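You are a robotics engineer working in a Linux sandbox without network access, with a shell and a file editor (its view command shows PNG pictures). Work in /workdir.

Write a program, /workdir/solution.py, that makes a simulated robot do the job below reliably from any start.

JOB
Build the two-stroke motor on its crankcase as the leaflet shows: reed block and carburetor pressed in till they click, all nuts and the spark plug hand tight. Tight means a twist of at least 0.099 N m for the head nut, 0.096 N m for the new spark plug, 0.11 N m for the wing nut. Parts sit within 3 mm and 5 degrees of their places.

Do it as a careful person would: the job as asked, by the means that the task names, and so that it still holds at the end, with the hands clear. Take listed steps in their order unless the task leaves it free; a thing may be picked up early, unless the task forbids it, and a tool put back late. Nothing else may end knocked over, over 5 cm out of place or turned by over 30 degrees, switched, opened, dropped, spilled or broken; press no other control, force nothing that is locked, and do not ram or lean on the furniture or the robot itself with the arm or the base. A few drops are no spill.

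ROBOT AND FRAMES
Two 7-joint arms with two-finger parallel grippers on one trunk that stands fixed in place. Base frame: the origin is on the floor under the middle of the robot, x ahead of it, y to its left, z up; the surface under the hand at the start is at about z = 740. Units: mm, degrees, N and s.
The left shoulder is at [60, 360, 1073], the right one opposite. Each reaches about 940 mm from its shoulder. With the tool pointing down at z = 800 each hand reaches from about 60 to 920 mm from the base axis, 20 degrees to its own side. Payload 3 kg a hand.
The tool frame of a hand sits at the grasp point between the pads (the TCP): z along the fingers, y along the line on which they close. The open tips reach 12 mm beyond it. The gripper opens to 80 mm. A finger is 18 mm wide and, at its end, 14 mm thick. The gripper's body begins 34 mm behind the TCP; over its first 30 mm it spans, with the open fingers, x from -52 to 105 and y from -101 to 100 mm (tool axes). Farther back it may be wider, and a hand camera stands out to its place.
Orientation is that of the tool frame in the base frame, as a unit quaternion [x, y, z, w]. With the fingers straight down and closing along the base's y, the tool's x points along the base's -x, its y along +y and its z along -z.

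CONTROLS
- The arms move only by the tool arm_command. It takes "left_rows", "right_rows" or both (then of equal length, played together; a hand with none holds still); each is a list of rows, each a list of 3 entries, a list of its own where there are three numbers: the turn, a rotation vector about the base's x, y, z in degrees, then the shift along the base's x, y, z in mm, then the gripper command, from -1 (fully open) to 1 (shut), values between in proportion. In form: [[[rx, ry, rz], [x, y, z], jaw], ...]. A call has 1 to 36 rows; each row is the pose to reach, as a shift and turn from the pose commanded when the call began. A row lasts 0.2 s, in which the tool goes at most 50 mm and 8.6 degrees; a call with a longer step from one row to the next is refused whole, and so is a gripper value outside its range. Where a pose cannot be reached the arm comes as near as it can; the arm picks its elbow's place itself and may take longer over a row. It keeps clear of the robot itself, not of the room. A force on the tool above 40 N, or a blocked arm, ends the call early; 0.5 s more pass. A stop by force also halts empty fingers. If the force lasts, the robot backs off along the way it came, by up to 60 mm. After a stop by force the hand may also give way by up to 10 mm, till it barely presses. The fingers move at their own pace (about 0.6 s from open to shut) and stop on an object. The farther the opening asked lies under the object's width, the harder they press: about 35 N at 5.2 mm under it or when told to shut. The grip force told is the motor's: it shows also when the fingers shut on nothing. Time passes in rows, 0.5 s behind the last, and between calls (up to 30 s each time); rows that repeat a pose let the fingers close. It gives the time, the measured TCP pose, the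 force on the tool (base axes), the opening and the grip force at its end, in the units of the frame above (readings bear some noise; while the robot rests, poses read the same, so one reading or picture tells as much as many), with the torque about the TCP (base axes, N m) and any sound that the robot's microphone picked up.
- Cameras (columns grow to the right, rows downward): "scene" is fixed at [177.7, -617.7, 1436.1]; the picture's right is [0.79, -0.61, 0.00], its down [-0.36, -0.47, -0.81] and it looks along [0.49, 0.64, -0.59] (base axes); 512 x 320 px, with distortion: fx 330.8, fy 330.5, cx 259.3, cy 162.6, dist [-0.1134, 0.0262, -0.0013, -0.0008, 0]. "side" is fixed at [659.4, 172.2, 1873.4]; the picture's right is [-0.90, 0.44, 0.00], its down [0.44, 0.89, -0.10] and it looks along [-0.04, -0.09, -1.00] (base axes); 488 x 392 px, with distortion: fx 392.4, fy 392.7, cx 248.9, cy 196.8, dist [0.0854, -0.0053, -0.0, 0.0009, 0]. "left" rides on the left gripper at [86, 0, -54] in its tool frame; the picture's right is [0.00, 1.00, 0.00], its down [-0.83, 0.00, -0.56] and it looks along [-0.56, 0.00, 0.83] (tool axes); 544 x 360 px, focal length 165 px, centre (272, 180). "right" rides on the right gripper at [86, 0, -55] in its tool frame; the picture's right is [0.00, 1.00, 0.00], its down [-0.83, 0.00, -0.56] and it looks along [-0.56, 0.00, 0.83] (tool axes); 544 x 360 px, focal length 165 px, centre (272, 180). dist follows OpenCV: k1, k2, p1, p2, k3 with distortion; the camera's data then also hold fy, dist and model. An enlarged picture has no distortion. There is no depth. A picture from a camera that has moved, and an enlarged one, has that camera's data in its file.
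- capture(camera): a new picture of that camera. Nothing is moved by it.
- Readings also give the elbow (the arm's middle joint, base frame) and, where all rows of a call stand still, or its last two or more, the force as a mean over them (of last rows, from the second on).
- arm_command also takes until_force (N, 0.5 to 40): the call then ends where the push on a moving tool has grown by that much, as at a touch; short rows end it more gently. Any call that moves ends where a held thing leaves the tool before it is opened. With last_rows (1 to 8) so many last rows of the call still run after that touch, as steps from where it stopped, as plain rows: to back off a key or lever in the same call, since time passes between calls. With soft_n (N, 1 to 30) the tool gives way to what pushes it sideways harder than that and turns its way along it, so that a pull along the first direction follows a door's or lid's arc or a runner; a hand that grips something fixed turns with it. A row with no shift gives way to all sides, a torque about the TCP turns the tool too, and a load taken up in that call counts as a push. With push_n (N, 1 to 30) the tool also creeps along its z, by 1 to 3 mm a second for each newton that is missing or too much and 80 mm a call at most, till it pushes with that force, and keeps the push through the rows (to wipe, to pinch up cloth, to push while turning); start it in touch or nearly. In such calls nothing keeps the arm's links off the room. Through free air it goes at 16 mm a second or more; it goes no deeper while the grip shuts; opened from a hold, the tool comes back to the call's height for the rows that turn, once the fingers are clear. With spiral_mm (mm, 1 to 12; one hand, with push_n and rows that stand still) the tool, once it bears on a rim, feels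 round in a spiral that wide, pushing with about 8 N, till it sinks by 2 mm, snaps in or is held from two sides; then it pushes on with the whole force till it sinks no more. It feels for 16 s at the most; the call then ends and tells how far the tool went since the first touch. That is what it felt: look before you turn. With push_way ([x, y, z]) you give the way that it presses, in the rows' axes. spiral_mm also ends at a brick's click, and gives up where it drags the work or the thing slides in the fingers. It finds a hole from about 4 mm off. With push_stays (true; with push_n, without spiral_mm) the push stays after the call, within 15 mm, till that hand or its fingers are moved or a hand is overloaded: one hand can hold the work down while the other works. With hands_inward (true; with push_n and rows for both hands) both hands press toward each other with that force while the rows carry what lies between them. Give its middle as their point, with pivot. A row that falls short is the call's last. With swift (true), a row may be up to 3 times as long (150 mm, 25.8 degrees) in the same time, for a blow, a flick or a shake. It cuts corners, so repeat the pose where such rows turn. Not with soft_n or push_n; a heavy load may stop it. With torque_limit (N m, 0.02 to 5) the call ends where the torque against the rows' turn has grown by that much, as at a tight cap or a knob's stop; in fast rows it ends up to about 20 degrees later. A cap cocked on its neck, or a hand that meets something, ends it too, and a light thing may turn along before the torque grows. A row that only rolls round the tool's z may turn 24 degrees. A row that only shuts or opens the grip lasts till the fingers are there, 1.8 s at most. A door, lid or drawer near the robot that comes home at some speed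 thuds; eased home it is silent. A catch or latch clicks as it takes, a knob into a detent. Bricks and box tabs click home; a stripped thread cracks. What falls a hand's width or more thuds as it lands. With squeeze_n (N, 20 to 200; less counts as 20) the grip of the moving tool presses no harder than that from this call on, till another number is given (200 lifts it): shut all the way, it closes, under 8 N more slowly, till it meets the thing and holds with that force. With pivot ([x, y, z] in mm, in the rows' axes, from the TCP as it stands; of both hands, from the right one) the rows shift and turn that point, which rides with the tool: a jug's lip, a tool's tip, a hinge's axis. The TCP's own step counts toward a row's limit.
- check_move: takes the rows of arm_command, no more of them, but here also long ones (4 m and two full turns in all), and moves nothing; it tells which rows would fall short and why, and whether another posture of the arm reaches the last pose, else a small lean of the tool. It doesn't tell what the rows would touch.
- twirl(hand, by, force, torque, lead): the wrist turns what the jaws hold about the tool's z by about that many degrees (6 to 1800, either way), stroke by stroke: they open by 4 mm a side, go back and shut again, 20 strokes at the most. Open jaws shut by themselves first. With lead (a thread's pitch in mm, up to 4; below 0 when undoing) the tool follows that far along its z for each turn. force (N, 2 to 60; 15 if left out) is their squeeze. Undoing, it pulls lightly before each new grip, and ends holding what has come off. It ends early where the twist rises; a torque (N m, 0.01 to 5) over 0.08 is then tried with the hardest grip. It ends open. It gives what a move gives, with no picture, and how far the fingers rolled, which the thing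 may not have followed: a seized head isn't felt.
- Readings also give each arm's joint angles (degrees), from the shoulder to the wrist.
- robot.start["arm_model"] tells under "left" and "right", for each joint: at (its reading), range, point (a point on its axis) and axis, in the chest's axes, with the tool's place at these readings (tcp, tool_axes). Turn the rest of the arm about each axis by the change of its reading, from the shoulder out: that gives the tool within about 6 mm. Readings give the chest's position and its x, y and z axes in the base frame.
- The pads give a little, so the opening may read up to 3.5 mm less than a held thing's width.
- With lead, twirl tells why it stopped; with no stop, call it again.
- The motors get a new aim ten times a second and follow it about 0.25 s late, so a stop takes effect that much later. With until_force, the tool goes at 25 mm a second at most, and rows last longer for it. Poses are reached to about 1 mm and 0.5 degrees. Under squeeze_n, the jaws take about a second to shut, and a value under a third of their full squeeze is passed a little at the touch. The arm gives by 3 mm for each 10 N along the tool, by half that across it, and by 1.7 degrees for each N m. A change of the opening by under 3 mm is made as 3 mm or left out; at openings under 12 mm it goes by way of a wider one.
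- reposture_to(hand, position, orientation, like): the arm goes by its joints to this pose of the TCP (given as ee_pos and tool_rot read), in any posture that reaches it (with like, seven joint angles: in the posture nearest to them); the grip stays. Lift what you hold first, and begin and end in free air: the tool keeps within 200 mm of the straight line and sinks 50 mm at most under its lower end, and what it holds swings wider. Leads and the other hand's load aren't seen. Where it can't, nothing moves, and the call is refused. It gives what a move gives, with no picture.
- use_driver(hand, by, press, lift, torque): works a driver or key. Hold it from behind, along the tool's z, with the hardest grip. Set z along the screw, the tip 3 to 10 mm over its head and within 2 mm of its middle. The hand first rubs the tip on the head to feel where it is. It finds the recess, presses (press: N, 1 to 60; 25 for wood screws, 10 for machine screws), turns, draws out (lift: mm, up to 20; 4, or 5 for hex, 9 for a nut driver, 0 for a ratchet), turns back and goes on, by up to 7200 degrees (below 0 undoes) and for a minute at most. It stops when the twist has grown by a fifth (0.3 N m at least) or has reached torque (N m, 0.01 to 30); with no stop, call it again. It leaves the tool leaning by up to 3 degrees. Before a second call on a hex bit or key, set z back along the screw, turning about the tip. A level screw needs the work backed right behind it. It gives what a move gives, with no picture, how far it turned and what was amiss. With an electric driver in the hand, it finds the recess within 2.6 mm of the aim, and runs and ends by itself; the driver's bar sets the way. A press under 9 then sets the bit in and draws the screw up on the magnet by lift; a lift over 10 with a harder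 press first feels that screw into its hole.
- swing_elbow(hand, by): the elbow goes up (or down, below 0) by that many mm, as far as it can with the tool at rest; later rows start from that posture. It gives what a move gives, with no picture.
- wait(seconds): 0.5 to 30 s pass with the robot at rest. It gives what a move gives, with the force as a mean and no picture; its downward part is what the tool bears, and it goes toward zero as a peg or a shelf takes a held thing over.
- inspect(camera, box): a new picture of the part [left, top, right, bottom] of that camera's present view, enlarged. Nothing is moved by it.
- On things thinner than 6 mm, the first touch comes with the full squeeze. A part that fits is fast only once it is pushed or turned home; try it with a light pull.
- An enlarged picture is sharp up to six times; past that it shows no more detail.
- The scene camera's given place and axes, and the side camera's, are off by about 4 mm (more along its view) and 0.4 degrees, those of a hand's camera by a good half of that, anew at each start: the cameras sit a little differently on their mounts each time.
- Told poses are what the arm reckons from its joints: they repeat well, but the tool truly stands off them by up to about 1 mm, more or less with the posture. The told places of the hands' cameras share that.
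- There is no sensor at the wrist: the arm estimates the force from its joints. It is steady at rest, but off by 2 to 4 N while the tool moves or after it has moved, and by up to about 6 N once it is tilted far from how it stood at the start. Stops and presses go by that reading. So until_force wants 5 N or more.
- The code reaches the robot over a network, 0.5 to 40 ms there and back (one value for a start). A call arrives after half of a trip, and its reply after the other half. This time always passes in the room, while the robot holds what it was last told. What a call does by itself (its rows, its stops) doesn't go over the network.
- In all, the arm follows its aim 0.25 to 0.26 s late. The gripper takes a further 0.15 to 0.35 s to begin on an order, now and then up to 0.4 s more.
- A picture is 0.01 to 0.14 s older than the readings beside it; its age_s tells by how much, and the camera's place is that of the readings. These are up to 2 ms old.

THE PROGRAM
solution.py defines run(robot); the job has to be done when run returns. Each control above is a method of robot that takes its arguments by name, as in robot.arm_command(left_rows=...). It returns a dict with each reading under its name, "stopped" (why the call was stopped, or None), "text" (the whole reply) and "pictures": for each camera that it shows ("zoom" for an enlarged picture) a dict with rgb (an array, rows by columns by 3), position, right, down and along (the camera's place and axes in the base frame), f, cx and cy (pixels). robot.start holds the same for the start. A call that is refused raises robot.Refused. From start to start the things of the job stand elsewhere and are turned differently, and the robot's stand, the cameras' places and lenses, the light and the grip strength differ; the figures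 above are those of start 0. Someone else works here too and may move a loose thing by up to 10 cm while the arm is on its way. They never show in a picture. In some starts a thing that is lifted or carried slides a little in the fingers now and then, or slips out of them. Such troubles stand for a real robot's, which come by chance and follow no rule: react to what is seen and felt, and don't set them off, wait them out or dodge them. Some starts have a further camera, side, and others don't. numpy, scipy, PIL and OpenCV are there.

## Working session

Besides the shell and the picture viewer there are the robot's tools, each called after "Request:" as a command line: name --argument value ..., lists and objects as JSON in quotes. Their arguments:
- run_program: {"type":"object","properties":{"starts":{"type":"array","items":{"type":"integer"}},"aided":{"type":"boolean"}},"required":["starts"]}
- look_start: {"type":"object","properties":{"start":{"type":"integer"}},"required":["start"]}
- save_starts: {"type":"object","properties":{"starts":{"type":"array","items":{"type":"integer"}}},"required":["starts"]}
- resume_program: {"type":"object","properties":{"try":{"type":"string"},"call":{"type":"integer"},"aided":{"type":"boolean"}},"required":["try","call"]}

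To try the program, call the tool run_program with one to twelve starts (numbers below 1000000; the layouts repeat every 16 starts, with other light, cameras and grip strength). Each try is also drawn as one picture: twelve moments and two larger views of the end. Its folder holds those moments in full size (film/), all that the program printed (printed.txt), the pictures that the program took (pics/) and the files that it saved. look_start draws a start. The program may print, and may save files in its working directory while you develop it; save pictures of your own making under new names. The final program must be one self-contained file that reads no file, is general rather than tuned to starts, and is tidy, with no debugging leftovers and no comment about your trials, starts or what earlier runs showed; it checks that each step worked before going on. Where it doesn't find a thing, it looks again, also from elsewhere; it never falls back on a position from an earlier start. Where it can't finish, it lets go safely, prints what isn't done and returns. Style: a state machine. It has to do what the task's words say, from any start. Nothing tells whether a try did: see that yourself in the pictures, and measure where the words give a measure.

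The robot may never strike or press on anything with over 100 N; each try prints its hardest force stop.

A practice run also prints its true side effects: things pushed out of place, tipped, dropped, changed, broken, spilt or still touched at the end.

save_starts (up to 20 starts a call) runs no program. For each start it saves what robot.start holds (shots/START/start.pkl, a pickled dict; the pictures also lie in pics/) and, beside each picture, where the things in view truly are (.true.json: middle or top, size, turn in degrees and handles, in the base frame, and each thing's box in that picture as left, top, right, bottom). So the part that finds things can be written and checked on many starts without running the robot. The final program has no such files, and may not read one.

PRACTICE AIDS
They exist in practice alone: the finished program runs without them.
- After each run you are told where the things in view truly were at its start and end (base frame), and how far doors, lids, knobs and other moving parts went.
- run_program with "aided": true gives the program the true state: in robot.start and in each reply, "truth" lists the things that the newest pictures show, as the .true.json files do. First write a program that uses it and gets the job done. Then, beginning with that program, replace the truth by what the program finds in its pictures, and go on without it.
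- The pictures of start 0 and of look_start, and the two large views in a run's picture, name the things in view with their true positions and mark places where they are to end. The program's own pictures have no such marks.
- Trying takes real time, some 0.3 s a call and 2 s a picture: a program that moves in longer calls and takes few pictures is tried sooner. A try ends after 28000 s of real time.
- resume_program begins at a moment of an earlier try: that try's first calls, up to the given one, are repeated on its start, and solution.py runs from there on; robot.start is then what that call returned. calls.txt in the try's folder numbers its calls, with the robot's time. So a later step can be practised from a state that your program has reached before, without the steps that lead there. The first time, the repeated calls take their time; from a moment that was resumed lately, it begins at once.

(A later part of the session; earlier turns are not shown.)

```bash
cd /workdir/dev; cat p6_job.py | head -380
```

```text
# ---------------------------------------------------------------- the job

HOVER, CRUISE = 75.0, 260.0
WORK_AREA = ((560, -360), (920, 360))
CALIBRATION_POSES = ((0, 0), (0, 75), (30, 0), (0, -75), (0, -150), (35, -160))
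SURVEY_SHIFTS = ((0, 0), (-60, 110), (70, -90), (60, 130), (-80, -100))
SEARCH_ROLLS, SEARCH_OFFSETS = (0, -130, 80), (0, 0, 0, 0, 300, -300, 150, -150, 0, -400, 400)
ENGINE_BOX = [(x, y, z) for x, z in ((-50, 0), (135, 0), (-32, 95), (32, 95)) for y in (-38, 38)]
MAX_SETBACKS, MAX_STAGES, MAX_PRESSES = 8, 70, 3
SEATED, THREAD_LEAD = 2.6, 4.5
TWIST = 0.16
WING_TRAVEL, WING_PITCH, WING_STROKE = 5.0, 0.8, 24.0
FORK_GAP, FORK_PLAY, FORK_STOP = 9.0, 18.0, 0.1

# Tightening the wing nut drags the carburetor round a little, so it goes in turned the other way by this much.
CARB_LEAD = 1.5

# Where fingertips can press the push fits home once a part is on: their gap, and the height over the part's seat.
PRESS_POINTS = {REED_BLOCK: (16, 21), CARB: (12, 42), WING: (38, 0)}


class Setback(Exception):
    """A stage didn't work out, but may on another go."""


class Stuck(Exception):
    """The job can't go on."""


def around(shape, pose, border):
    points = apply(pose, shape.edges[:, :3])
    return np.vstack([points + border * way for way in np.vstack([np.eye(3), -np.eye(3)])[[0, 1, 3, 4]]])


def surely(stop):
    if stop:
        raise Setback(stop)


class Builder:
    """The state machine: each state is a method that does one stage and returns the state that follows."""

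    def __init__(self, robot):
        self.sounds = []
        self.hands = [Hand(robot, side, self.sounds) for side in ("left", "right")]
        self.engine, self.fixtures, self.lost = {}, {}, {}
        self.loose, self.fitted, self.failed_plans = [], [], []
        self.plan = self.held = None
        self.thread_left = WING_TRAVEL
        self.stages = self.setbacks = self.surveys = self.searches = self.presses = self.torque_stops = self.slips = 0

    def run(self):
        state = self.find_crankcase
        while state is not None:
            self.stages += 1
            try:
                state = state()
            except (Setback, Stuck) as why:
                print(f"{self.step[0].name}: {why}")
                self.setbacks += 1
                state = self.give_up if isinstance(why, Stuck) or self.setbacks > MAX_SETBACKS else self.recover
            if self.stages == MAX_STAGES:
                state = self.give_up

    # What is known

    @property
    def step(self):
        return STEPS[min(len(self.fitted), len(STEPS) - 1)]

    @property
    def wanted(self):
        return [kind for kind, _ in STEPS[len(self.fitted):]]

    def bench(self, hand):
        return self.engine[hand][2, 3] - DECK_HEIGHT

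    def motor_solids(self, hand):
        return [solid.placed(self.engine[hand]) for solid in self.motor().solids]

    def motor(self):
        """The crankcase and what is on it as one shape."""
        edges = [moved_edges(thing.kind.shape.edges, thing.pose) for thing in self.fitted if thing.kind.finish != "screw"]
        return Shape([CRANKCASE.edges, *edges],
                     CRANKCASE.solids + [solid for thing in self.fitted for solid in thing.solids], 360, 2.0, 0.1)

    def terrain(self, hand, things, without=None):
        """The bench with the motor, the fixtures and the given things on it."""
        solids = self.motor_solids(hand) + [solid for thing in things for solid in thing.solids]
        solids += [solid for shape, pose in self.fixtures.items() if shape is not without for solid in shape.placed(pose)]
        return Terrain(solids, min(map(self.bench, self.hands)) - 0.5)

    def others(self, thing):
        return [other for other in self.loose if other is not thing]

    def lose(self, thing, place):
        self.loose, self.lost[thing.kind.part] = self.others(thing), np.array([*place[:2], self.bench(self.hands[0])])

    def missing(self):
        """The parts that have been lost and not seen since."""
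        return [part for part in self.lost if room_for(part, self.loose, self.wanted)]

    def seat(self, hand):
        """Where the present step's part belongs."""
        return self.engine[hand] @ frame(self.step[1])

    def open_fits(self):
        """How many of the push fits up to the present step haven't clicked home, or have popped out again."""
        due = sum(kind.finish == "press" for kind, _ in STEPS[:len(self.fitted) + 1])
        return due - self.sounds.count("snap") + self.sounds.count("pop")

    @property
    def tight(self):
        """A single stop at the torque may be a chance snag; two in a row are the seat."""
        return self.torque_stops >= 2

    def holding(self):
        return self.held is not None and self.plan.hand.gap > self.plan.grip.width - self.plan.grip.give

    def check_hold(self):
        if not self.holding():
            raise Setback("it slipped out")

    def height(self):
        """How far the held part is above its seat."""
        hand = self.plan.hand
        return (hand.pose @ self.held @ inverse(self.plan.righting) - self.seat(hand))[2, 3]

    def target(self, height):
        """The tool's pose that holds the part so high over where it is to go."""
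        plan = self.plan
        seat = self.seat(plan.hand) if plan.spot is None else plan.spot
        wanted = shifted(seat @ frame(yaw=plan.yaw) @ plan.righting, height * UP)
        if plan.thing.kind.shape.period <= 60:
            wanted = frame(wanted[:3, 3], yaw_of(wanted @ plan.hold @ self.held))
        return wanted @ inverse(self.held)

    # Getting about

    def travel(self, hand, goal):
        """Takes the other hand out of the way, and this one to the goal."""
        for other in self.hands:
            if other is not hand and norm((other.pose - other.rest)[:3, 3]) > 20:
                self.retire(other)
        if hand.askew:
            self.retire(hand)
        self.cross(hand, goal)

    def retire(self, hand):
        """Takes the hand to its rest, and there puts the arm back in its usual posture if it has drifted from it."""
        try:
            self.cross(hand, hand.rest)
        finally:
            if hand.askew and hand.pose[2, 3] > self.bench(hand) + CRUISE:
                hand.straighten()

    def cross(self, hand, goal):
        """Goes up, across and down to the goal, or as near above it as is safe."""
        laden = self.held is not None and hand is self.plan.hand
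        terrain, start = self.terrain(hand, self.others(self.plan.thing if laden else None)), hand.pose

        def room(pose):
            below = terrain.headroom(apply(pose @ self.held, self.plan.thing.kind.shape.hull))[-1] if laden else math.inf
            return min(below, headroom(hand, pose, FULL_GAP, terrain)[-1])

        def lifted(pose, height):
            return hand.within_reach(shifted(pose, max(0.0, height - pose[2, 3]) * UP), 5)

        for _ in range(3):
            goal = lifted(goal, goal[2, 3] + 3 - room(hand.within_reach(goal, 5)))
        height = max(goal[2, 3], min(start[2, 3], terrain.bench + CRUISE))
        for _ in range(4):
            lack = 15 - min(map(room, hand.route(lifted(start, height), lifted(goal, height), 40)))
            if lack < 1:
                break
            height += lack
        surely(hand.move(lifted(start, height), lifted(goal, height), goal))

    def nearer_hand(self, place):
        return min(self.hands, key=lambda hand: norm(place - hand.shoulder))

    def easiest(self, ways, gap):
        """Of these hands and poses, the least awkward."""
        terrain = self.terrain(self.hands[0], self.loose)
        return min(ways, key=lambda way: strain(way[0], shifted(way[1], 6 * UP), gap, terrain)[0])

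    def upright_at(self, place, gap):
        """The hand, and its upright pose, that get best to this place in the crankcase's frame."""
        return self.easiest([(hand, frame(apply(self.engine[hand], place), yaw, 180))
                             for hand in self.hands for yaw in ALL_ROUND], gap)

    # Looking

    def register(self, hand):
        """Brings the hand's idea of the crankcase's place up to date."""
        top = self.seat(hand)[:3, 3] + (self.step[0].entry - 12) * UP
        view = hand.look(top + square(45, 45))
        if self.held is not None:
            view.blockers += self.plan.thing.kind.shape.placed(view.tool @ self.held, 1.5)
        spread = np.array([0.1, 0.1, 0.05, 0.01, 0.01, 0.05])
        self.engine[hand] = fit([view], self.motor(), self.engine[hand], spread, (4, 3, 2, 1.5))

    def study_hold(self):
        """Looks where the part now lies in the fingers."""
        self.check_hold()
        plan = self.plan
        if plan.grip.blind:
            return
        shape = plan.grip.held_shape or plan.thing.kind.shape
        view = plan.hand.look(around(shape, plan.hand.pose @ self.held, 5))
        step, small = 0.5 * shape.step, shape.radius < 10
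        turn = min(6.0, math.degrees(2.5 * step / shape.radius))
        poses = [view.tool @ frame(pitch=turn * pitch, roll=turn * roll) @ self.held
                 for pitch in (0, -1, 1, -2, 2, -3, 3) for roll in (0, -1, 1)]
        shifts = grid(step, (0, 0) if small else (-4, 4), (-2.5, 2.5), (-3, 12))
        spread = np.array([0.1 if small else 1.0, 1, 3, 2, 2, 1.5 if shape.period else 0.01])
        pose, clear = track(view, shape, poses, shifts, step, spread, view.tool)
        held = inverse(view.tool) @ pose
        note("held", held[:3, 3], "slid", (held - self.held)[:3, 3], turn_between(self.held, held), clear)
        if clear > 0.25:
            self.held = held

    def seen_on_guide(self, low, high):
        """The pose in which the present part is seen between these heights over its seat; None if it isn't."""
        hand, kind = self.plan.hand, self.step[0]
        seat = self.seat(hand) @ frame(yaw=self.plan.yaw)
        view = hand.look(np.vstack([around(kind.shape, shifted(seat, height * UP), 8) for height in (max(low, 0), high - 8)]))
        view.blockers += self.motor_solids(hand)
        turning = kind.finish in ("screw", "spin")
        poses = [turned(seat, yaw) for yaw in (yaw_steps(kind.shape, 0.8) if turning else [0])]
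        found, clear = track(view, kind.shape, poses, grid(0.7, (0, 0), (0, 0), (low, high)), 0.7,
                             np.array([0.1, 0.1, high, 0.5, 0.5, 90 if turning else 1]), np.eye(4))
        note("verify", (inverse(seat) @ found)[:3, 3], turn_between(seat, found), clear)
        there = clear > 0.75 * kind.clear and (found - seat)[2, 3] > -SEATED and has_tint(view, kind, found)
        return found if there else None

    def wing_nut(self, height):
        """The wing nut's pose on its stud."""
        hand = self.plan.hand
        pose = frame(self.seat(hand)[:3, 3] + height * UP)
        view = hand.look(around(WING_NUT, pose, 5))
        _, pose = peaks(view, WING_NUT, pose, 1, 0.5)[0]
        pose = fit([view], WING_NUT, pose, np.array([0.5, 0.5, 0.3, 0.01, 0.01, 10]), (4, 3, 2))
        note("wing nut", (pose - self.seat(hand))[:3, 3], yaw_of(pose), clarity(view, WING_NUT, pose))
        if (clarity(view, WING_NUT, pose) or 0) < 0.2:
            raise Setback("it isn't seen on its stud")
        return pose

    # The states: getting to know the bench

    def find_crankcase(self):
        views = [hand.first_view for hand in self.hands]
        for back, aside in SURVEY_SHIFTS:
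            clear, pose = best_sighting(views, CRANKCASE, WORK_AREA, BENCH_HEIGHT + DECK_HEIGHT, 120)
            if clear > 0.3:
                break
            for hand in self.hands:
                hand.move(frame((520 + back, hand.sign * (260 + aside), 1130), pitch=187))
            corners = [(x, y, BENCH_HEIGHT) for x, y in itertools.product(*zip(*WORK_AREA))]
            views = [hand.look(corners, 2) for hand in self.hands]
        else:
            raise Stuck("the crankcase isn't in sight")
        self.engine = {hand: pose for hand in self.hands}
        behind = (pose[:2, 3] + (80, -120), pose[:2, 3] + (320, 360))
        self.fixtures[LEAFLET] = best_sighting(views, LEAFLET, behind, BENCH_HEIGHT, 50)[1]
        return self.calibrate_cameras

    def calibrate_cameras(self):
        for hand in self.hands:
            poses, views = [], []
            for lean, roll in CALIBRATION_POSES:
                pose = hand.leaning(apply(self.engine[hand], (30, 0, 30)), lean, roll) @ frame((0, 0, -125))
                self.travel(hand, hand.within_reach(pose, 15))
                poses.append(hand.pose)
                views.append(hand.look(apply(self.engine[hand], ENGINE_BOX)))
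            hand.settle_mount(poses, views)
            _, pose = peaks(views[0], CRANKCASE, self.engine[hand], 14, 2, 12)[0]
            hand.correction, self.engine[hand] = calibrate(views, CRANKCASE, pose)
            if np.median([clarity(view, CRANKCASE, self.engine[hand]) or 0 for view in views]) < 0.35:
                raise Stuck("the crankcase isn't where it seemed to be")
        return self.survey

    def survey(self):
        """Looks over both halves of the bench for the parts that are still to go on, each time from elsewhere."""
        back, aside = SURVEY_SHIFTS[self.surveys % len(SURVEY_SHIFTS)]
        sights = []
        for hand in self.hands[::-1]:
            hand.asked_gap = FULL_GAP
            middle = self.engine[hand][:3, 3] + (5 + 0.7 * back, hand.sign * (250 + 0.7 * aside), -DECK_HEIGHT)
            pose = frame(pitch=187)
            self.travel(hand, shifted(pose, middle + (-90, hand.sign * 0.3 * aside, 380) - (pose @ hand.mount)[:3, 3]))
            view = hand.look(middle + [(x, y, 0) for x in (-235, 210) for y in (-235, 235)], 4)
            sights.append((view, (middle[:2] - 240, middle[:2] + 240), middle[2]))
        for shape in (BOARD, RACK):
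            clear, pose = max((seen for view, area, bench in sights for seen in sightings(view, shape, area, bench, 3)),
                              key=lambda seen: seen[0])
            if clear > 0.5 and norm((pose - self.fixtures.get(shape, pose))[:2, 3]) < 110:
                self.fixtures[shape] = frame((*pose[:2, 3], min(map(self.bench, self.hands))), yaw_of(pose))
        wanted, ground = self.wanted, self.terrain(self.hands[0], [])
        seen = [(float(thing.seen_closely), thing) for thing in self.loose]
        for sight, kind in itertools.product(sights, dict.fromkeys(wanted)):
            seen += things_seen(*sight, kind, wanted.count(kind), ground)
        self.loose = sort_out(seen, wanted)
        self.surveys += 1
        return self.choose

    def strays(self, hand, part, poses, middle, half):
        """Looks from these poses for a part within `half` of the middle; tells the likeliest finds first."""
        views, engine, hand.asked_gap = [], self.engine[hand], FULL_GAP
        for pose in poses:
            self.travel(hand, pose)
            views.append(hand.look(middle + square(half, half) * 1.2, 4 if half > 100 else None))
            views[-1].blockers += self.motor_solids(hand) + LEAFLET.placed(self.fixtures[LEAFLET])
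        ground = self.terrain(hand, [thing for thing in self.loose if thing.kind.shape.radius > 20], LEAFLET)
        seen = strays_seen(views, (middle[:2] - half, middle[:2] + half), self.bench(hand), part, ground)
        known = [thing for thing in self.loose if thing.kind.part.tint.red == part.tint.red]
        known += [Thing(thing.kind, engine @ thing.pose) for thing in self.fitted if thing.kind is part]
        known += [Thing(HEAD_NUT, engine @ frame((*bolt, 0))) for bolt in BOLTS if part.shape.radius < 10]
        return sorted(((score, thing) for score, thing in seen if all(apart(thing, other) for other in known)),
                      key=lambda find: -find[0])

    def search(self):
        """Looks round the place where a part was lost, each time from elsewhere, and then closely at what it finds."""
        part = self.missing()[0]
        for roll in SEARCH_ROLLS:
            place = self.lost[part] + (0, SEARCH_OFFSETS[self.searches % len(SEARCH_OFFSETS)], 0)
            place[1] = np.clip(place[1], -520, 520)
            hand = self.nearer_hand(place)
            over = place + (*SURVEY_SHIFTS[self.searches % len(SURVEY_SHIFTS)], 260)
            finds = self.strays(hand, part, [hand.leaning(over, 0, roll)], place, 120 if self.searches < 2 else 240)
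            self.searches += 1
            for find in sort_out(finds, [part] * 3):
                middle = find.pose[:3, 3]
                hand = self.nearer_hand(middle)
                poses = [hand.leaning(middle + 110 * UP, 0, roll) for roll in sorted(SEARCH_ROLLS)]
                close = self.strays(hand, part, poses, middle, find.kind.shape.radius + 12)
                note("stray", desc(find.pose), [(round(score, 2), desc(thing.pose), kname(thing.kind)) for score, thing in close[:3]])
                if close and close[0][0] > close[0][1].kind.clear:
                    self.loose.append(replace(close[0][1], seen_closely=True))
                    self.searches = 0
                    return self.choose
        raise Setback(f"the {part.name} isn't in sight")

    def tip_over(self):
        """Pushes a part that stands on its edge over onto its base, with the fingertips."""
        thing = next(thing for thing in self.loose if not thing.kind.grips)
        way = -(thing.pose @ inverse(thing.kind.righting))[:3, 2] * (1, 1, 0)
        place = apply(thing.pose, (thing.kind.shape.hull[:, 2].max() + TIP - 10) * UP) - 38 * way
        hand, start = self.easiest([(hand, hand.leaning(place, lean, roll))
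                                    for hand in self.hands for lean in (0, 15, 30) for roll in SEARCH_ROLLS], 0)
        self.travel(hand, shifted(start, 50 * UP))
        hand.set_gap(0)
        self.lose(thing, place + 80 * way)
        surely(hand.move(start, pace=5, until_force=8))
        hand.move(shifted(start, 58 * way), pace=4, until_force=15)
        surely(hand.move(shifted(hand.aim, 50 * UP)))
        return self.choose

    # The states: fetching a part

    def choose(self):
        """Plans the present step, or first a move of a part to a handier place."""
        self.plan, self.torque_stops, self.thread_left = None, 0, WING_TRAVEL
        if len(self.fitted) == len(STEPS):
            return self.finish
        if self.missing():
            return self.search
        things = [thing for thing in self.loose if thing.kind.part is self.step[0]]
        if not things:
            raise Setback("not found")
        if not things[0].kind.grips:
            return self.tip_over
        direct = (plan for thing in things for plan in self.to_seat(thing, self.terrain(self.hands[0], self.others(thing))))
        self.plan = self.relay(self.soon_hemmed_in()) or self.cheapest(direct) or self.relay(things)
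        if self.plan is None:
            self.lose(things[0], things[0].pose[:3, 3])
            raise Setback("no hand can get at it")
        return self.approach
```

```bash
cd /workdir/dev; cat p6_job.py | tail -n +381
```

```text
    def to_seat(self, thing, terrain):
        part = thing.kind.part
        rise = part.entry - THREAD_LEAD if part.finish == "screw" else 0.0
        yaws = np.arange(0, 360, part.shape.period if part.shape.period > 60 else 15) + CARB_LEAD * (part is CARB)
        for hand in self.hands:
            yield from plans_for(hand, thing, terrain, part, shifted(self.seat(hand), rise * UP), yaws, part.release, False)

    def to_spot(self, thing, terrain, becomes, spot, yaws=ALL_ROUND):
        spot = shifted(spot, -becomes.foot * UP)
        for hand in self.hands:
            for plan in plans_for(hand, thing, terrain, becomes, spot, yaws, (0, 10), True):
                yield replace(plan, spot=spot)

    def cheapest(self, plans):
        return min(plans, key=lambda plan: plan.cost + 60 * sum(map(plan.resembles, self.failed_plans)), default=None)

    def soon_hemmed_in(self):
        """The later parts that no hand could take any more once the present one is on the motor."""
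        hand, kind = self.hands[0], self.step[0]
        terrain = self.terrain(hand, [Thing(kind, self.seat(hand))])
        return [thing for thing in self.loose if thing.kind.part is not kind and thing.kind.rest != RACK_HEIGHT and thing.kind.grips
                and not any(can_take(hand, thing, terrain) for hand in self.hands)]

    def relay(self, things):
        """A plan to set one of the things down on a bare place of the bench that both hands reach easily: upright if
        it can be, or else lying so that it can be taken on from there."""
        hand = self.hands[0]
        engine, bench = self.engine[hand], self.bench(hand)
        places = [np.array([engine[0, 3] - back, y, bench]) for back in range(110, 201, 15) for y in range(-400, 401, 20)]
        places.sort(key=lambda place: max(norm((place - hand.shoulder)[:2]) for hand in self.hands))
        for thing in things:
            terrain, kind, part = self.terrain(hand, self.others(thing)), thing.kind, thing.kind.part
            patch = square(8, kind.shape.radius + 35) + UP
            bare = [place for place in places if terrain.headroom(place + patch)[-1] > 0
                    and all(apart(Thing(kind, frame(place)), other) for other in self.others(thing))]
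            for place in bare[:24:4]:
                spot = frame(place, yaw_of(engine))
                plan = self.cheapest(self.to_spot(thing, terrain, part, spot)) if part.stands else None
                if plan is None and kind.upright:
                    laid = {yaw: Thing(kind, turned(spot, yaw)) for yaw in range(0, 360, 30)}
                    onward = {yaw: self.cheapest(self.to_seat(there, terrain))
                              or part.stands and self.cheapest(self.to_spot(there, terrain, part, spot)) for yaw, there in laid.items()}
                    plans = self.to_spot(thing, terrain, kind, spot, [yaw for yaw in laid if onward[yaw]])
                    plan = self.cheapest(replace(plan, cost=plan.cost + onward[plan.yaw].cost) for plan in plans)
                if plan:
                    return plan
        return None

    def approach(self):
        """Goes over the part and takes a close look at it."""
        plan = self.plan
        hand, thing, shape = plan.hand, plan.thing, plan.thing.kind.shape
        hand.asked_gap = FULL_GAP
        self.travel(hand, shifted(plan.grasp, HOVER * UP))
        view = hand.look(np.vstack([around(shape, turned(thing.pose, yaw), 10) for yaw in (0, 180)]))
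        _, pose = peaks(view, shape, thing.pose, 10, 0.6 * shape.step, 60 if shape.period == 60 else 24)[0]
        pose = fit([view], shape, pose, lying(shape, 3, 1.5 if shape.radius > 20 else 0.05, 8))
        if (clarity(view, shape, pose) or 0) < 0.8 * thing.kind.clear or not has_tint(view, thing.kind, pose):
            raise Setback(f"the {thing.kind.name} isn't where it was")
        thing.pose = shape.not_under(pose, self.bench(hand) - 0.2)
        if shape is CYLINDER and exhaust_shown(view, turned(pose, 180)) > exhaust_shown(view, pose):
            thing.pose = turned(thing.pose, 180)
            self.setbacks += 1
            return self.choose
        return self.grip

    def grip(self):
        plan = self.plan
        hand, thing, shape = plan.hand, plan.thing, plan.thing.kind.shape
        hand.set_gap(plan.grip.open_gap)
        surely(hand.move(shifted(plan.grasp, 35 * thing.pose[:3, 2]), pace=20))
        stop = hand.move(shifted(plan.grasp, 2.5 * plan.grounded * UP), pace=4, until_force=10)
        if (hand.pose - plan.grasp)[2, 3] > 3 + 2.5 * plan.grounded:
            surely(stop)
        for tries_left in (1, 0):
            view = hand.look(around(shape, thing.pose, 4))
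            if not plan.grip.blind:
                pose, clear = track(view, shape, [thing.pose], square(0.4 * shape.step, 3), 0.4 * shape.step,
                                    lying(shape, 3, 2, 3), np.eye(4))
                if clear < 0.25:
                    raise Setback("it isn't between the fingers")
                thing.pose = pose
            off = (plan.grasp - view.tool)[:3, 3] * (1, 1, 0)
            if norm(off) < 0.9 or not tries_left:
                break
            hand.move(shifted(hand.aim, off), until_force=8)
        looked_from, pressing = hand.pose, {}
        if plan.grounded and hand.move(shifted(hand.aim, -6 * UP), pace=1, until_force=6):
            pressing = {"push_n": 4, "push_way": (-UP).tolist()}
            hand.command([np.zeros(6)] * 3, **pressing)
        hand.set_gap(0, squeeze_n=plan.grip.squeeze, **pressing)
        if not -plan.grip.give < hand.gap - plan.grip.width < 2 + 0.4 * abs(plan.rock):
            raise Setback("the grip missed it")
        self.held = inverse(shifted(view.tool, plan.grounded * (hand.pose - looked_from)[2, 3] * UP)) @ thing.pose
        note("before", self.held[:3, 3], "plan", inverse(plan.hold)[:3, 3])
        self.held[1, 3] = (frame(roll=-plan.rock) @ inverse(plan.hold))[1, 3]
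        surely(hand.move(shifted(hand.pose, 25 * UP), pace=6))
        self.study_hold()
        return self.carry

    def carry(self):
        plan = self.plan
        self.travel(plan.hand, self.target(35 + plan.thing.kind.entry * (plan.spot is None)))
        self.study_hold()
        return self.insert if plan.spot is None else self.set_down

    def set_down(self):
        plan = self.plan
        hand, thing = plan.hand, plan.thing
        surely(hand.move(self.target(24), pace=12))
        hand.move(self.target(-3), pace=1.5, until_force=6)
        self.check_hold()
        pose = hand.pose @ self.held @ inverse(plan.righting)
        thing.kind, thing.pose = plan.becomes, frame((*pose[:2, 3], plan.spot[2, 3]), yaw_of(pose))
        self.let_go(40)
        return self.choose

    def let_go(self, rise):
        hand = self.plan.hand
        hand.set_gap(self.plan.grip.open_gap)
        self.held = None
        surely(hand.move(shifted(hand.pose, rise * UP), pace=10))

    # The states: fitting it

    def insert(self):
        """Threads the part onto its studs or into its hole, and lowers it as far as the hand may go."""
        plan = self.plan
        hand, kind = plan.hand, self.step[0]
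        self.register(hand)
        surely(hand.move(self.target(kind.entry + 8), pace=12))
        self.study_hold()
        surely(hand.move(self.target(kind.entry + 3), pace=3))
        room = headroom(hand, self.target(0), plan.grip.open_gap, self.terrain(hand, self.others(plan.thing)))[0]
        sunk = (inverse(plan.hold) - self.held)[2, 3] if kind.release[0] else 0.0
        plan.release = max(kind.release[0] + sunk, 1 - room, 0)
        bottom = plan.release or -2.0
        stop = hand.move(self.target(bottom if kind.finish == "screw" else max(kind.entry - 6, bottom)), pace=0.8, until_force=6)
        self.check_hold()
        note("first down to", self.height(), stop is not None)
        if stop and self.height() > kind.entry - 1.8:
            hand.command([np.zeros(6)] * 2, push_n=9, spiral_mm=4, push_way=(-UP).tolist())
            self.check_hold()
            note("spiral to", self.height(), (hand.pose - self.target(0))[:2, 3])
            if self.height() > kind.entry - 1.8 and not hand.move(shifted(hand.aim, 8 * UP), pace=1, until_force=9):
                raise Setback("it doesn't find its way in")
        if kind.finish == "screw":
            return self.screw if kind is not SPARK_PLUG else self.release
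        if self.height() > bottom + 1:
            hand.move(shifted(hand.aim, (bottom - self.height()) * UP), pace=2, until_force=10)
            self.check_hold()
        note("down to", self.height(), "of", plan.release)
        if kind.finish == "press":
            hand.push_down(25)
        elif self.height() > plan.release + 2.5:
            raise Setback("it sticks on the way down")
        return self.release

    def release(self):
        self.let_go(35 + max(0.0, self.step[0].entry - self.plan.release))
        return self.verify

    def verify(self):
        """Looks whether the part is on its seat, and what it still needs."""
        plan = self.plan
        hand, kind = plan.hand, self.step[0]
        hand.set_gap(FULL_GAP)
        pose = self.seen_on_guide(-4, kind.entry + 3 if kind.finish != "drop" else 8)
        for roll in (-120, 20):
            if pose is None:
                self.travel(hand, hand.leaning(self.seat(hand)[:3, 3] + (kind.entry + 60) * UP, 0, roll))
                pose = self.seen_on_guide(-4, kind.entry + 3)
        if pose is None:
            self.lose(plan.thing, self.seat(hand)[:3, 3])
            self.plan = None
            raise Setback("it isn't on the motor")
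        plan.thing.kind, plan.thing.pose = kind, pose
        seated = (pose - self.seat(hand))[2, 3] < SEATED
        unclicked = self.open_fits() > 0 or kind.finish == "press" and not seated
        if kind in PRESS_POINTS and unclicked and self.presses < MAX_PRESSES:
            return self.press_home
        self.presses = 0
        if kind.finish == "screw" and not (self.tight and seated):
            return self.regrip
        if kind.finish == "spin" and not self.tight:
            return self.run_down
        if not seated:
            self.plan = None
            raise Setback("it isn't down on its seat")
        self.engine[hand] = shifted(self.engine[hand], 0.4 * (pose - self.seat(hand))[2, 3] * UP)
        self.loose.remove(plan.thing)
        self.fitted.append(Thing(kind, frame(self.step[1], plan.yaw)))
        self.stages, self.setbacks, self.failed_plans = 0, 0, []
        return self.choose

    def regrip(self):
        """Sets the open fingers upright round the hexagon of a part that stands in or on its thread."""
        plan, kind = self.plan, self.step[0]
        height = (plan.thing.pose - self.seat(plan.hand))[2, 3]
        tip, gap = (14, 28) if kind is SPARK_PLUG else (2, 25)
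        plan.hand, goal = self.upright_at(self.step[1] + (height + tip + TIP) * UP, gap)
        hand = plan.hand
        self.travel(hand, shifted(goal, 55 * UP))
        hand.set_gap(gap)
        self.register(hand)
        goal[:2, 3] = self.seat(hand)[:2, 3]
        surely(hand.move(goal, pace=4, until_force=8))
        if self.tight:
            hand.twirl(-360, lead=-1.0)
        return self.screw

    def twist(self, by, squeeze, **options):
        stop = self.plan.hand.twirl(by, squeeze, torque=TWIST, **options)
        self.torque_stops = self.torque_stops + 1 if "torque" in str(stop) else self.torque_stops if stop else 0
        return stop

    def screw(self):
        self.held, self.torque_stops = None, 0
        for _ in range(7):
            stop = self.twist(1800, 15, lead=1.0)
            if self.tight:
                return self.release
            if "torque" not in str(stop):
                surely(stop)
        raise Setback("it doesn't come tight")

    def press_home(self):
        """Presses on the topmost part with the fingertips, so that the push fits under it click."""
        gap, height = PRESS_POINTS[self.step[0]]
        hand, top = self.upright_at(self.step[1] + (height + TIP) * UP, gap)
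        self.plan.hand = hand
        self.travel(hand, shifted(top, 55 * UP))
        hand.set_gap(gap)
        hand.move(shifted(top, 4 * UP), pace=5, until_force=8)
        hand.push_down(25 + 3 * self.presses)
        self.presses += 1
        hand.move(shifted(top, 12 * UP), pace=3)
        hand.move(shifted(top, 55 * UP))
        return self.verify

    def stroke_from(self, height, yaw, least):
        """The tool's pose over the stud, at this yaw or its opposite, from which it can turn at least so far
        clockwise, and how far it can."""
        hand = self.plan.hand
        last = turned(hand.leaning(self.seat(hand)[:3, 3] + height * UP, 0, sum(hand.roll_range) / 2), -100)
        turn = (yaw - yaw_of(last) - least) % 180 + least
        return turned(last, turn), turn

    def run_down(self):
        """Runs the wing nut nearly down in the loose fork of the fingers: a firm grip would lever the carburetor out."""
        hand, nut = self.plan.hand, self.plan.thing
        self.thread_left = max(self.thread_left, (nut.pose - self.seat(hand))[2, 3] - 1.5)
        if self.thread_left < FORK_STOP + 0.05:
            return self.tighten
        self.travel(hand, self.stroke_from(self.thread_left + 22 + TIP, yaw_of(hand.pose), 0)[0])
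        hand.set_gap(FORK_GAP, squeeze_n=200)
        nut.pose = self.wing_nut(self.thread_left)
        while self.thread_left > FORK_STOP + 0.05:
            start, room = self.stroke_from(self.thread_left + 11 + TIP, yaw_of(nut.pose), FORK_PLAY + 10)
            turn = min(room - FORK_PLAY, 360 * (self.thread_left - FORK_STOP) / WING_PITCH)
            hand.settle(shifted(start, 11 * UP), 0.6)
            surely(hand.move(start, pace=3, until_force=6))
            hand.move(turned(start, -turn - FORK_PLAY))
            hand.move(shifted(hand.aim, 12 * UP), pace=6)
            before, nut.pose = nut.pose, self.wing_nut(self.thread_left - WING_PITCH * turn / 360)
            lag = (turn - yaw_of(before) + yaw_of(nut.pose) + 20) % 180 - 20
            note("turned by", turn - lag, "lag", lag)
            self.thread_left -= WING_PITCH * (turn - lag) / 360
            if lag > 15:
                break
        return self.tighten

    def tighten(self):
        """One short stroke on the wing nut, from a well-centred grip on the wings' ends or, if that slips, their faces."""
        hand, nut, height = self.plan.hand, self.plan.thing, max(0, self.thread_left)
        gap, tip, across, squeeze = (42, 6, 90, 40) if self.slips < 2 else (12, 9.8, 0, 15)
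        expected, open_fits = yaw_of(nut.pose), self.open_fits()
        self.travel(hand, self.stroke_from(height + 22 + TIP, expected + across, 45)[0])
        hand.set_gap(gap)
        seen = [self.wing_nut(height)]
        start, _ = self.stroke_from(height + tip + TIP, yaw_of(seen[0]) + across, 45)
        hand.move(shifted(start, (hand.pose - start)[2, 3] * UP))
        surely(hand.move(start, pace=4, until_force=8))
        seen.append(self.wing_nut(height))
        lags = [wrapped(yaw_of(pose) - expected, 180) for pose in seen]
        lag = float(np.median([0, *lags]))
        start = turned(start, lag - lags[0])
        start[:2, 3] = seen[-1][:2, 3]
        hand.settle(start, 0.25)
        turn = WING_STROKE / 3 if self.twist(WING_STROKE, squeeze) else WING_STROKE
        nut.pose = turned(nut.pose, lag - turn)
        self.thread_left -= WING_PITCH * (turn - lag) / 360
        self.slips += lag > 0.6 * WING_STROKE
        hand.set_gap(gap)
        TT(self, hand)
        surely(hand.move(shifted(hand.pose, 20 * UP)))
        return self.release if self.tight or self.open_fits() > max(0, open_fits) else self.tighten

    # The states: troubles and the end

    def recover(self):
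        """Backs away after a setback. A part that is still held gets another go, or is put back."""
        plan = self.plan
        if plan is None:
            return self.survey if LEAFLET in self.fixtures and self.hands[1].calibrated else self.calibrate_cameras
        hand = plan.hand
        if self.holding():
            if self.setbacks % 3 == 0:
                plan.put_back()
            return self.carry
        lost, self.held = self.held is not None, None
        if not lost:
            self.failed_plans.append(plan)
            hand.set_gap(max(hand.gap, plan.grip.open_gap))
        over_seat = plan.spot is None and norm((hand.pose - self.seat(hand))[:2, 3]) < 45
        hand.move(hand.within_reach(shifted(hand.pose, 50 * UP), 4), pace=15)
        if over_seat:
            return self.verify
        astray = lost or plan.thing.kind.part in self.lost
        self.lose(plan.thing, (2 * hand.pose + plan.thing.pose)[:3, 3] / 3 if lost else plan.thing.pose[:3, 3])
        self.plan = None
        return self.choose if astray else self.survey

    def give_up(self):
        if self.holding():
            hand = self.plan.hand
            self.plan.put_back()
            with contextlib.suppress(Setback):
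                self.cross(hand, self.target(30))
            hand.move(shifted(hand.pose, -250 * UP), pace=4, until_force=8)
            with contextlib.suppress(Setback):
                self.let_go(50)
        print("Not done:", ", ".join(kind.name for kind in self.wanted))
        return self.finish

    def finish(self):
        self.held = None
        for hand in self.hands if self.engine else ():
            with contextlib.suppress(Setback):
                self.cross(hand, hand.rest)
        if len(self.fitted) == len(STEPS):
            print("The motor is built." if self.open_fits() <= 0 else "Not done: a push fit hasn't clicked home.")
        return None


def run(robot):
    Builder(robot).run()
```

```bash
cd /workdir/dev; cat p3b_parts.py p5_plan.py
```

```text
# ---------------------------------------------------------------- the parts and the leaflet's steps

@dataclass(frozen=True)
class Grip:
    """How the fingers may take a part: across what width, with their ends how high over the part's origin, from which
    sides, leaning how far about the closing line (pitch) and across it (rock), and where along the part's x.
    A makeshift grip only serves to bring the part to a better place. In a blind one, the hand's camera can't judge
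    where the part lies in the fingers."""
    width: float
    tips: tuple
    angles: tuple
    pitch: int = 0
    rock: int = 0
    places: tuple = (0,)
    room: float = 8.0
    squeeze: float = 200.0
    give: float = 4.0
    held_shape: Shape = None
    makeshift: bool = False
    blind: bool = False

    @property
    def open_gap(self):
        return self.width + 2 * self.room


@dataclass(frozen=True)
class Tint:
    """Limits of a top face's colour: log of red over green, and of green over blue."""
    radius: float
    height: float
    red: tuple = (-0.25, 0.28)
    yellow: tuple = (-0.25, 0.28)


@dataclass(frozen=True, eq=False)
class Kind:
    """A kind of part. It is laid out `rest` above the bench, meets its guide `entry` above its seat and may be let go
    between the two heights of `release` above it. A part that has fallen over is a kind of its own, with its origin
    on the ground; `righting` is where that origin goes when the part is stood up."""
    name: str
    shape: Shape
    rest: float
    tint: Tint
    grips: tuple
    entry: float
    release: tuple
    finish: str = "drop"
    clear: float = 0.5
    stands: bool = True
    upright: "Kind" = None
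    righting: np.ndarray = field(default_factory=frame)

    @property
    def part(self):
        return self.upright or self

    @property
    def foot(self):
        return 0.0 if self.upright else min(0.0, self.shape.hull[:, 2].min())

    def fallen(self, attitude, edges, *grips, lean=0.0):
        """This part lying in that attitude, in which it shows these edges. It may be stood up with some lean;
        with no grips, it is tipped over onto its base."""
        return replace(self, shape=self.shape.tipped(attitude, edges, 0.5), tint=None, grips=grips, clear=0.36, upright=self,
                       righting=frame(pitch=lean) @ inverse(attitude))


@dataclass(eq=False)
class Thing:
    kind: Kind
    pose: np.ndarray
    seen_closely: bool = False

    @property
    def solids(self):
        return self.kind.shape.placed(self.pose)


BY_SIDES, BY_ENDS = (0, 180), (90, 270)
BY_FLATS = tuple(range(30, 390, 60))
ALL_ROUND = tuple(range(0, 360, 15))
ON_GROUND = 0.7
GASKET_GRIPS = (Grip(58, (-7.5, -2.5, ON_GROUND), BY_SIDES, pitch=25, places=(0, -10, 10), squeeze=20),
                Grip(58, (-2.5, ON_GROUND), BY_SIDES, pitch=45, places=(-22, 22), room=4, squeeze=20, makeshift=True),
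                Grip(23.4, (-2.5, ON_GROUND), BY_ENDS, pitch=45, places=(-27.3, 27.3), room=3, squeeze=20, makeshift=True))

BASE_GASKET = Kind("base gasket", GASKET, 20, Tint(23, 1.5, (-1.5, -0.15), (-0.2, 0.8)), GASKET_GRIPS, STUD_TOP, (8, 66))
BARREL = Kind("cylinder", CYLINDER, 0, Tint(23, 52),
              (Grip(58, (29, 35, 41), BY_SIDES, pitch=30, rock=8, places=(0, -10, 10)),
               Grip(23.4, (33, 39), BY_ENDS, pitch=25, places=(27.3,), room=3)), 90.5, (0, 24))
HEAD_GASKET = Kind("head gasket", GASKET, 20, Tint(23, 1.5, (0.1, 1.0), (0.1, 1.0)), GASKET_GRIPS, 38.5, (9, 18))
CYLINDER_HEAD = Kind("cylinder head", HEAD, 0, Tint(7.5, 27),
                     (Grip(58, (4, 9, 13), BY_SIDES, pitch=30, rock=8),), 37, (0, 6), clear=0.45)
HEAD_WASHER = Kind("washer", WASHER, 18, Tint(5.3, 4, (-0.2, 0.6), (0.25, 1.4)),
                   (Grip(14.2, (-6.3, ON_GROUND), ALL_ROUND, room=6),
                    Grip(14.2, (ON_GROUND,), ALL_ROUND, pitch=45, room=4, makeshift=True)), 13, (7.3, 9.5))
HEAD_NUT = Kind("head nut", NUT, 0, Tint(5, 12),
                (Grip(13, (2,), BY_FLATS, room=6), Grip(13, (2,), BY_FLATS, pitch=45, room=4, makeshift=True)), 9, (0, 0), "screw")
SPARK_PLUG = Kind("spark plug", PLUG, RACK_HEIGHT, Tint(1, 55),
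                  (Grip(10.9, (26.5,), ALL_ROUND, pitch=50),), 10, (0, 0), "screw", 0.45, stands=False)
REED_BLOCK = Kind("reed block", REED, RACK_HEIGHT, Tint(12.8, 21),
                  (Grip(30.8, (10.5,), ALL_ROUND, pitch=50, room=6, squeeze=20, give=16, held_shape=FLANGE),),
                  20, (0, 0), "press")
CARB = Kind("carburetor", CARBURETOR, RACK_HEIGHT, Tint(12, 42),
            (Grip(4.6, (44,), ALL_ROUND, pitch=50),), 10, (0, 0), "press", 0.45)
FILTER_DISH = Kind("filter dish", DISH, 0, Tint(19, 3), (Grip(56, (2.8,), ALL_ROUND, pitch=30),), 43, (0, 0))
PLEATED_FILTER = Kind("pleated filter", FILTER, 0, Tint(18, 27.3, (0.3, 1.5), (0.2, 1.2)),
                      (Grip(47, (12,), ALL_ROUND, pitch=25, squeeze=20),), 40, (0, 0))
FILTER_COVER = Kind("filter cover", COVER, 0, Tint(18, 9.7, (0.3, 1.8), (-0.3, 0.3)),
                    (Grip(56, (2.4,), ALL_ROUND, pitch=25),), 12, (0, 0))
WING = Kind("wing nut", WING_NUT, 0, Tint(4.7, 9),
            (Grip(31, (5,), BY_ENDS, room=6), Grip(31, (2,), BY_ENDS, pitch=45, room=4, makeshift=True)), 9, (7, 7), "spin", 0.38)

FALLEN = [
    HEAD_NUT.fallen(frame((-6, 0, 6.5), pitch=90) @ frame(yaw=30), NUT_SIDE,
                    Grip(14.6, (1.5,), BY_SIDES, pitch=50, places=(5, 2), room=5, makeshift=True), lean=15),
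    SPARK_PLUG.fallen(frame((-20, 0, 8), pitch=90), PLUG_SIDE,
                      Grip(10.4, (2.5,), BY_SIDES, pitch=50, places=(20,), room=6, blind=True)),
    *(REED_BLOCK.fallen(frame((0, 0, height), pitch=tilt) @ frame(yaw=side), REED_SIDE,
                        Grip(30.8, (14.5,), BY_SIDES, pitch=50, places=(place,), room=6, squeeze=20, give=16, blind=True))
      for height, tilt, side, place in ((15, 55, 90, 20.6), (18.9, 66, 0, 22.8))),
    *(CARB.fallen(frame((-30, 0, 14.8), pitch=90) @ frame(yaw=side), CARBURETOR_SIDE,
                  Grip(4.6, (5,), BY_SIDES, pitch=55, places=(30,), room=6, blind=True)) for side in (-90, 90)),
    CYLINDER_HEAD.fallen(frame((0, 12, 29), roll=90), HEAD_SIDE),
]

CROSSWISE = [STUDS[index] for index in (3, 0, 1, 2)]

# Each step: the part, and its seat in the crankcase's frame.
STEPS = [
    (BASE_GASKET, (0, 0, 0)),
    (BARREL, (0, 0, 1.5)),
    (HEAD_GASKET, (0, 0, 53.5)),
    (CYLINDER_HEAD, (0, 0, 55)),
    *((HEAD_WASHER, (*stud, 79)) for stud in CROSSWISE),
    *((HEAD_NUT, (*stud, 83)) for stud in CROSSWISE),
    (SPARK_PLUG, (0, 0, 83)),
    (REED_BLOCK, (*PORT, 0)),
    (CARB, (*PORT, 21)),
    (FILTER_DISH, (*PORT, 63)),
    (PLEATED_FILTER, (*PORT, 66)),
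    (FILTER_COVER, (*PORT, 88)),
    (WING, (*PORT, 97)),
]


# ---------------------------------------------------------------- planning grasps and ways

MARGINS = (2, 4, 7, 12)
LEAST_REACH, LEAST_ROLL, LEAST_BEND = 7.0, 12.0, 3.0


class Terrain:
    """The heights of all that stands on the bench, on a 1 mm grid, widened by each of the margins."""
    CORNER, SIZE = np.array([380, -850]), np.array([800, 1600])

    def __init__(self, solids, bench):
        points = np.vstack([solid.points(1.5) for solid in solids])
        heights = np.full(self.SIZE, bench, np.float32)
        np.maximum.at(heights, self.cells(points), points[:, 2].astype(np.float32))
        self.bench, self.maps = bench, []
        for more in np.diff((0, *MARGINS)):
            heights = cv2.dilate(heights, cv2.getStructuringElement(cv2.MORPH_ELLIPSE, (2 * more + 1, 2 * more + 1)))
            self.maps.append(heights)

    def cells(self, points):
        return tuple(np.clip(np.rint(points[:, :2] - self.CORNER).astype(int), 0, self.SIZE - 1).T)

    def rise(self, points):
        """How high the terrain is above the bench at these points."""
        return self.maps[0][self.cells(points)] - self.bench

    def headroom(self, points):
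        """For each margin, how far the points are at least above the terrain."""
        cells = self.cells(points)
        return np.array([np.min(points[:, 2] - heights[cells]) for heights in self.maps])


BODY_POINTS = np.vstack([solid.points(3 if index < 4 else 12) for index, solid in enumerate(GRIPPER_BODY)])
BODY_POINTS = BODY_POINTS[(BODY_POINTS[:, 2] > -90) | (np.hypot(*BODY_POINTS[:, :2].T) < 47)]
FOREARM_POINTS = np.vstack([solid.points(15) for solid in FOREARM_BODY])


@functools.lru_cache(maxsize=None)
def finger_points(gap):
    return np.vstack([solid.points(3) for solid in finger_solids(gap)])


def headroom(hand, pose, gap, terrain):
    """For each margin, how far the hand could sink from this pose before it comes that near to anything."""
    arm = terrain.headroom(apply(hand.forearm(pose)[0], FOREARM_POINTS))[-1] - 2 * np.array(MARGINS)
    body = terrain.headroom(apply(pose, BODY_POINTS)) - MARGINS
    return np.min([arm, body, terrain.headroom(apply(pose, finger_points(gap))) - 1.0], axis=0)


def strain(hand, pose, gap, terrain, give=0.0):
    """How awkward a pose is, infinite where it can't be taken, and how far it has to be raised (`give` at most)."""
    reach, roll = hand.spare_reach(pose), hand.spare_roll(pose)
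    if reach < LEAST_REACH or roll < LEAST_ROLL or hand.forearm(pose)[1] < LEAST_BEND:
        return math.inf, 0.0
    room = headroom(hand, pose, gap, terrain)
    if room[0] + give < 0:
        return math.inf, 0.0
    raised = max(0.0, -room[1] if room[1] + give >= 0 else -room[0])
    tightness = np.dot(room + raised < 0, (0, 18, 6, 3))
    return tightness + 0.3 * raised + max(0, 25 - reach) + 0.3 * max(0, 50 - roll) + 0.02 * abs(hand.roll(pose)), raised


def hold_for(tip, place, angle, pitch):
    """The tool's pose in the frame of the part that it holds."""
    lean = math.radians(pitch)
    return frame((place, 0, tip + TIP * math.cos(lean) + 9 * abs(math.sin(lean))), angle, 180 + pitch)


@functools.lru_cache(maxsize=None)
def holds_of(kind):
    """All holds in which the gripper's body keeps clear of the part, as (grip, tip, place, angle, pitch)."""
    holds = [(grip, *hold) for grip in kind.grips
             for hold in itertools.product(grip.tips, grip.places, grip.angles, range(-grip.pitch, grip.pitch + 1, 5))]
    return [hold for hold in holds
            if all(solid.distance(apply(hold_for(*hold[1:]), BODY_POINTS[::3])).min() > 3 for solid in kind.shape.solids)]


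def can_take(hand, thing, terrain):
    return any(strain(hand, thing.pose @ hold_for(*hold), grip.open_gap, terrain)[0] < math.inf
               for grip, *hold in sorted(holds_of(thing.kind), key=lambda hold: abs(hold[-1])) if not grip.makeshift)


@dataclass
class Plan:
    """One hand's way to take a thing to its seat, or to a spot on the way, where it is turned by `yaw`,
    is of the kind `becomes` and is let go `release` above."""
    cost: float
    hand: Hand
    thing: Thing
    grip: Grip
    hold: np.ndarray
    rock: float
    grounded: bool
    yaw: float
    becomes: Kind
    release: float
    spot: np.ndarray = None

    @property
    def grasp(self):
        return self.thing.pose @ self.hold @ frame(roll=self.rock)

    @property
    def righting(self):
        return righting(self.thing.kind, self.becomes)

    def resembles(self, other):
        return (self.hand is other.hand and norm((self.grasp - other.grasp)[:3, 3]) < 15
                and norm(turn_between(self.grasp, other.grasp)) < 30)

    def put_back(self):
        self.spot, self.yaw, self.becomes = self.thing.pose, 0, self.thing.kind


def righting(kind, becomes):
    return frame() if becomes is kind else kind.righting


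def plans_for(hand, thing, terrain, becomes, goal, yaws, release, makeshift):
    """All ways in which the hand can take the thing to the goal, at one of the yaws, and let it go between the
    heights of `release`."""
    low, high = release
    upright = righting(thing.kind, becomes)

    @functools.lru_cache(maxsize=None)
    def setting_down(gap, tip, place, angle, pitch, yaw):
        pose = goal @ frame(yaw=yaw) @ upright @ hold_for(tip, place, angle, pitch)
        return strain(hand, shifted(pose, low * UP), gap, terrain, high - low)

    for grip, tip, place, angle, pitch in holds_of(thing.kind):
        if grip.makeshift and not makeshift:
            continue
        hold = hold_for(tip, place, angle, pitch)
        awkward = max(0.8 * pitch, -2 * pitch) + 0.8 * (abs(place) - abs(grip.places[0])) + 1.5 * (tip - grip.tips[0])
        awkward += 30 * (tip == ON_GROUND) + 40 * grip.makeshift
        cost, rock = min((strain(hand, thing.pose @ hold @ frame(roll=rock), grip.open_gap, terrain)[0] + 4 * abs(rock), rock)
                         for rock in np.unique(np.linspace(-grip.rock, grip.rock, 7)))
        grasp = thing.pose @ hold @ frame(roll=rock)
        if cost == math.inf or terrain.headroom(apply(grasp, finger_points(grip.width + 5)))[0] < 1:
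            continue
        grounded = tip == ON_GROUND and terrain.headroom(apply(grasp, finger_points(grip.open_gap)))[0] < 4
        for yaw in yaws:
            turns = (angle, pitch, yaw) if place or thing.kind.upright else ((angle + yaw) % 360, pitch, 0)
            more, raised = setting_down(grip.open_gap, tip, place, *turns)
            if more < math.inf:
                yield Plan(awkward + cost + more, hand, thing, grip, hold, rock, grounded, yaw, becomes, low + raised)
```

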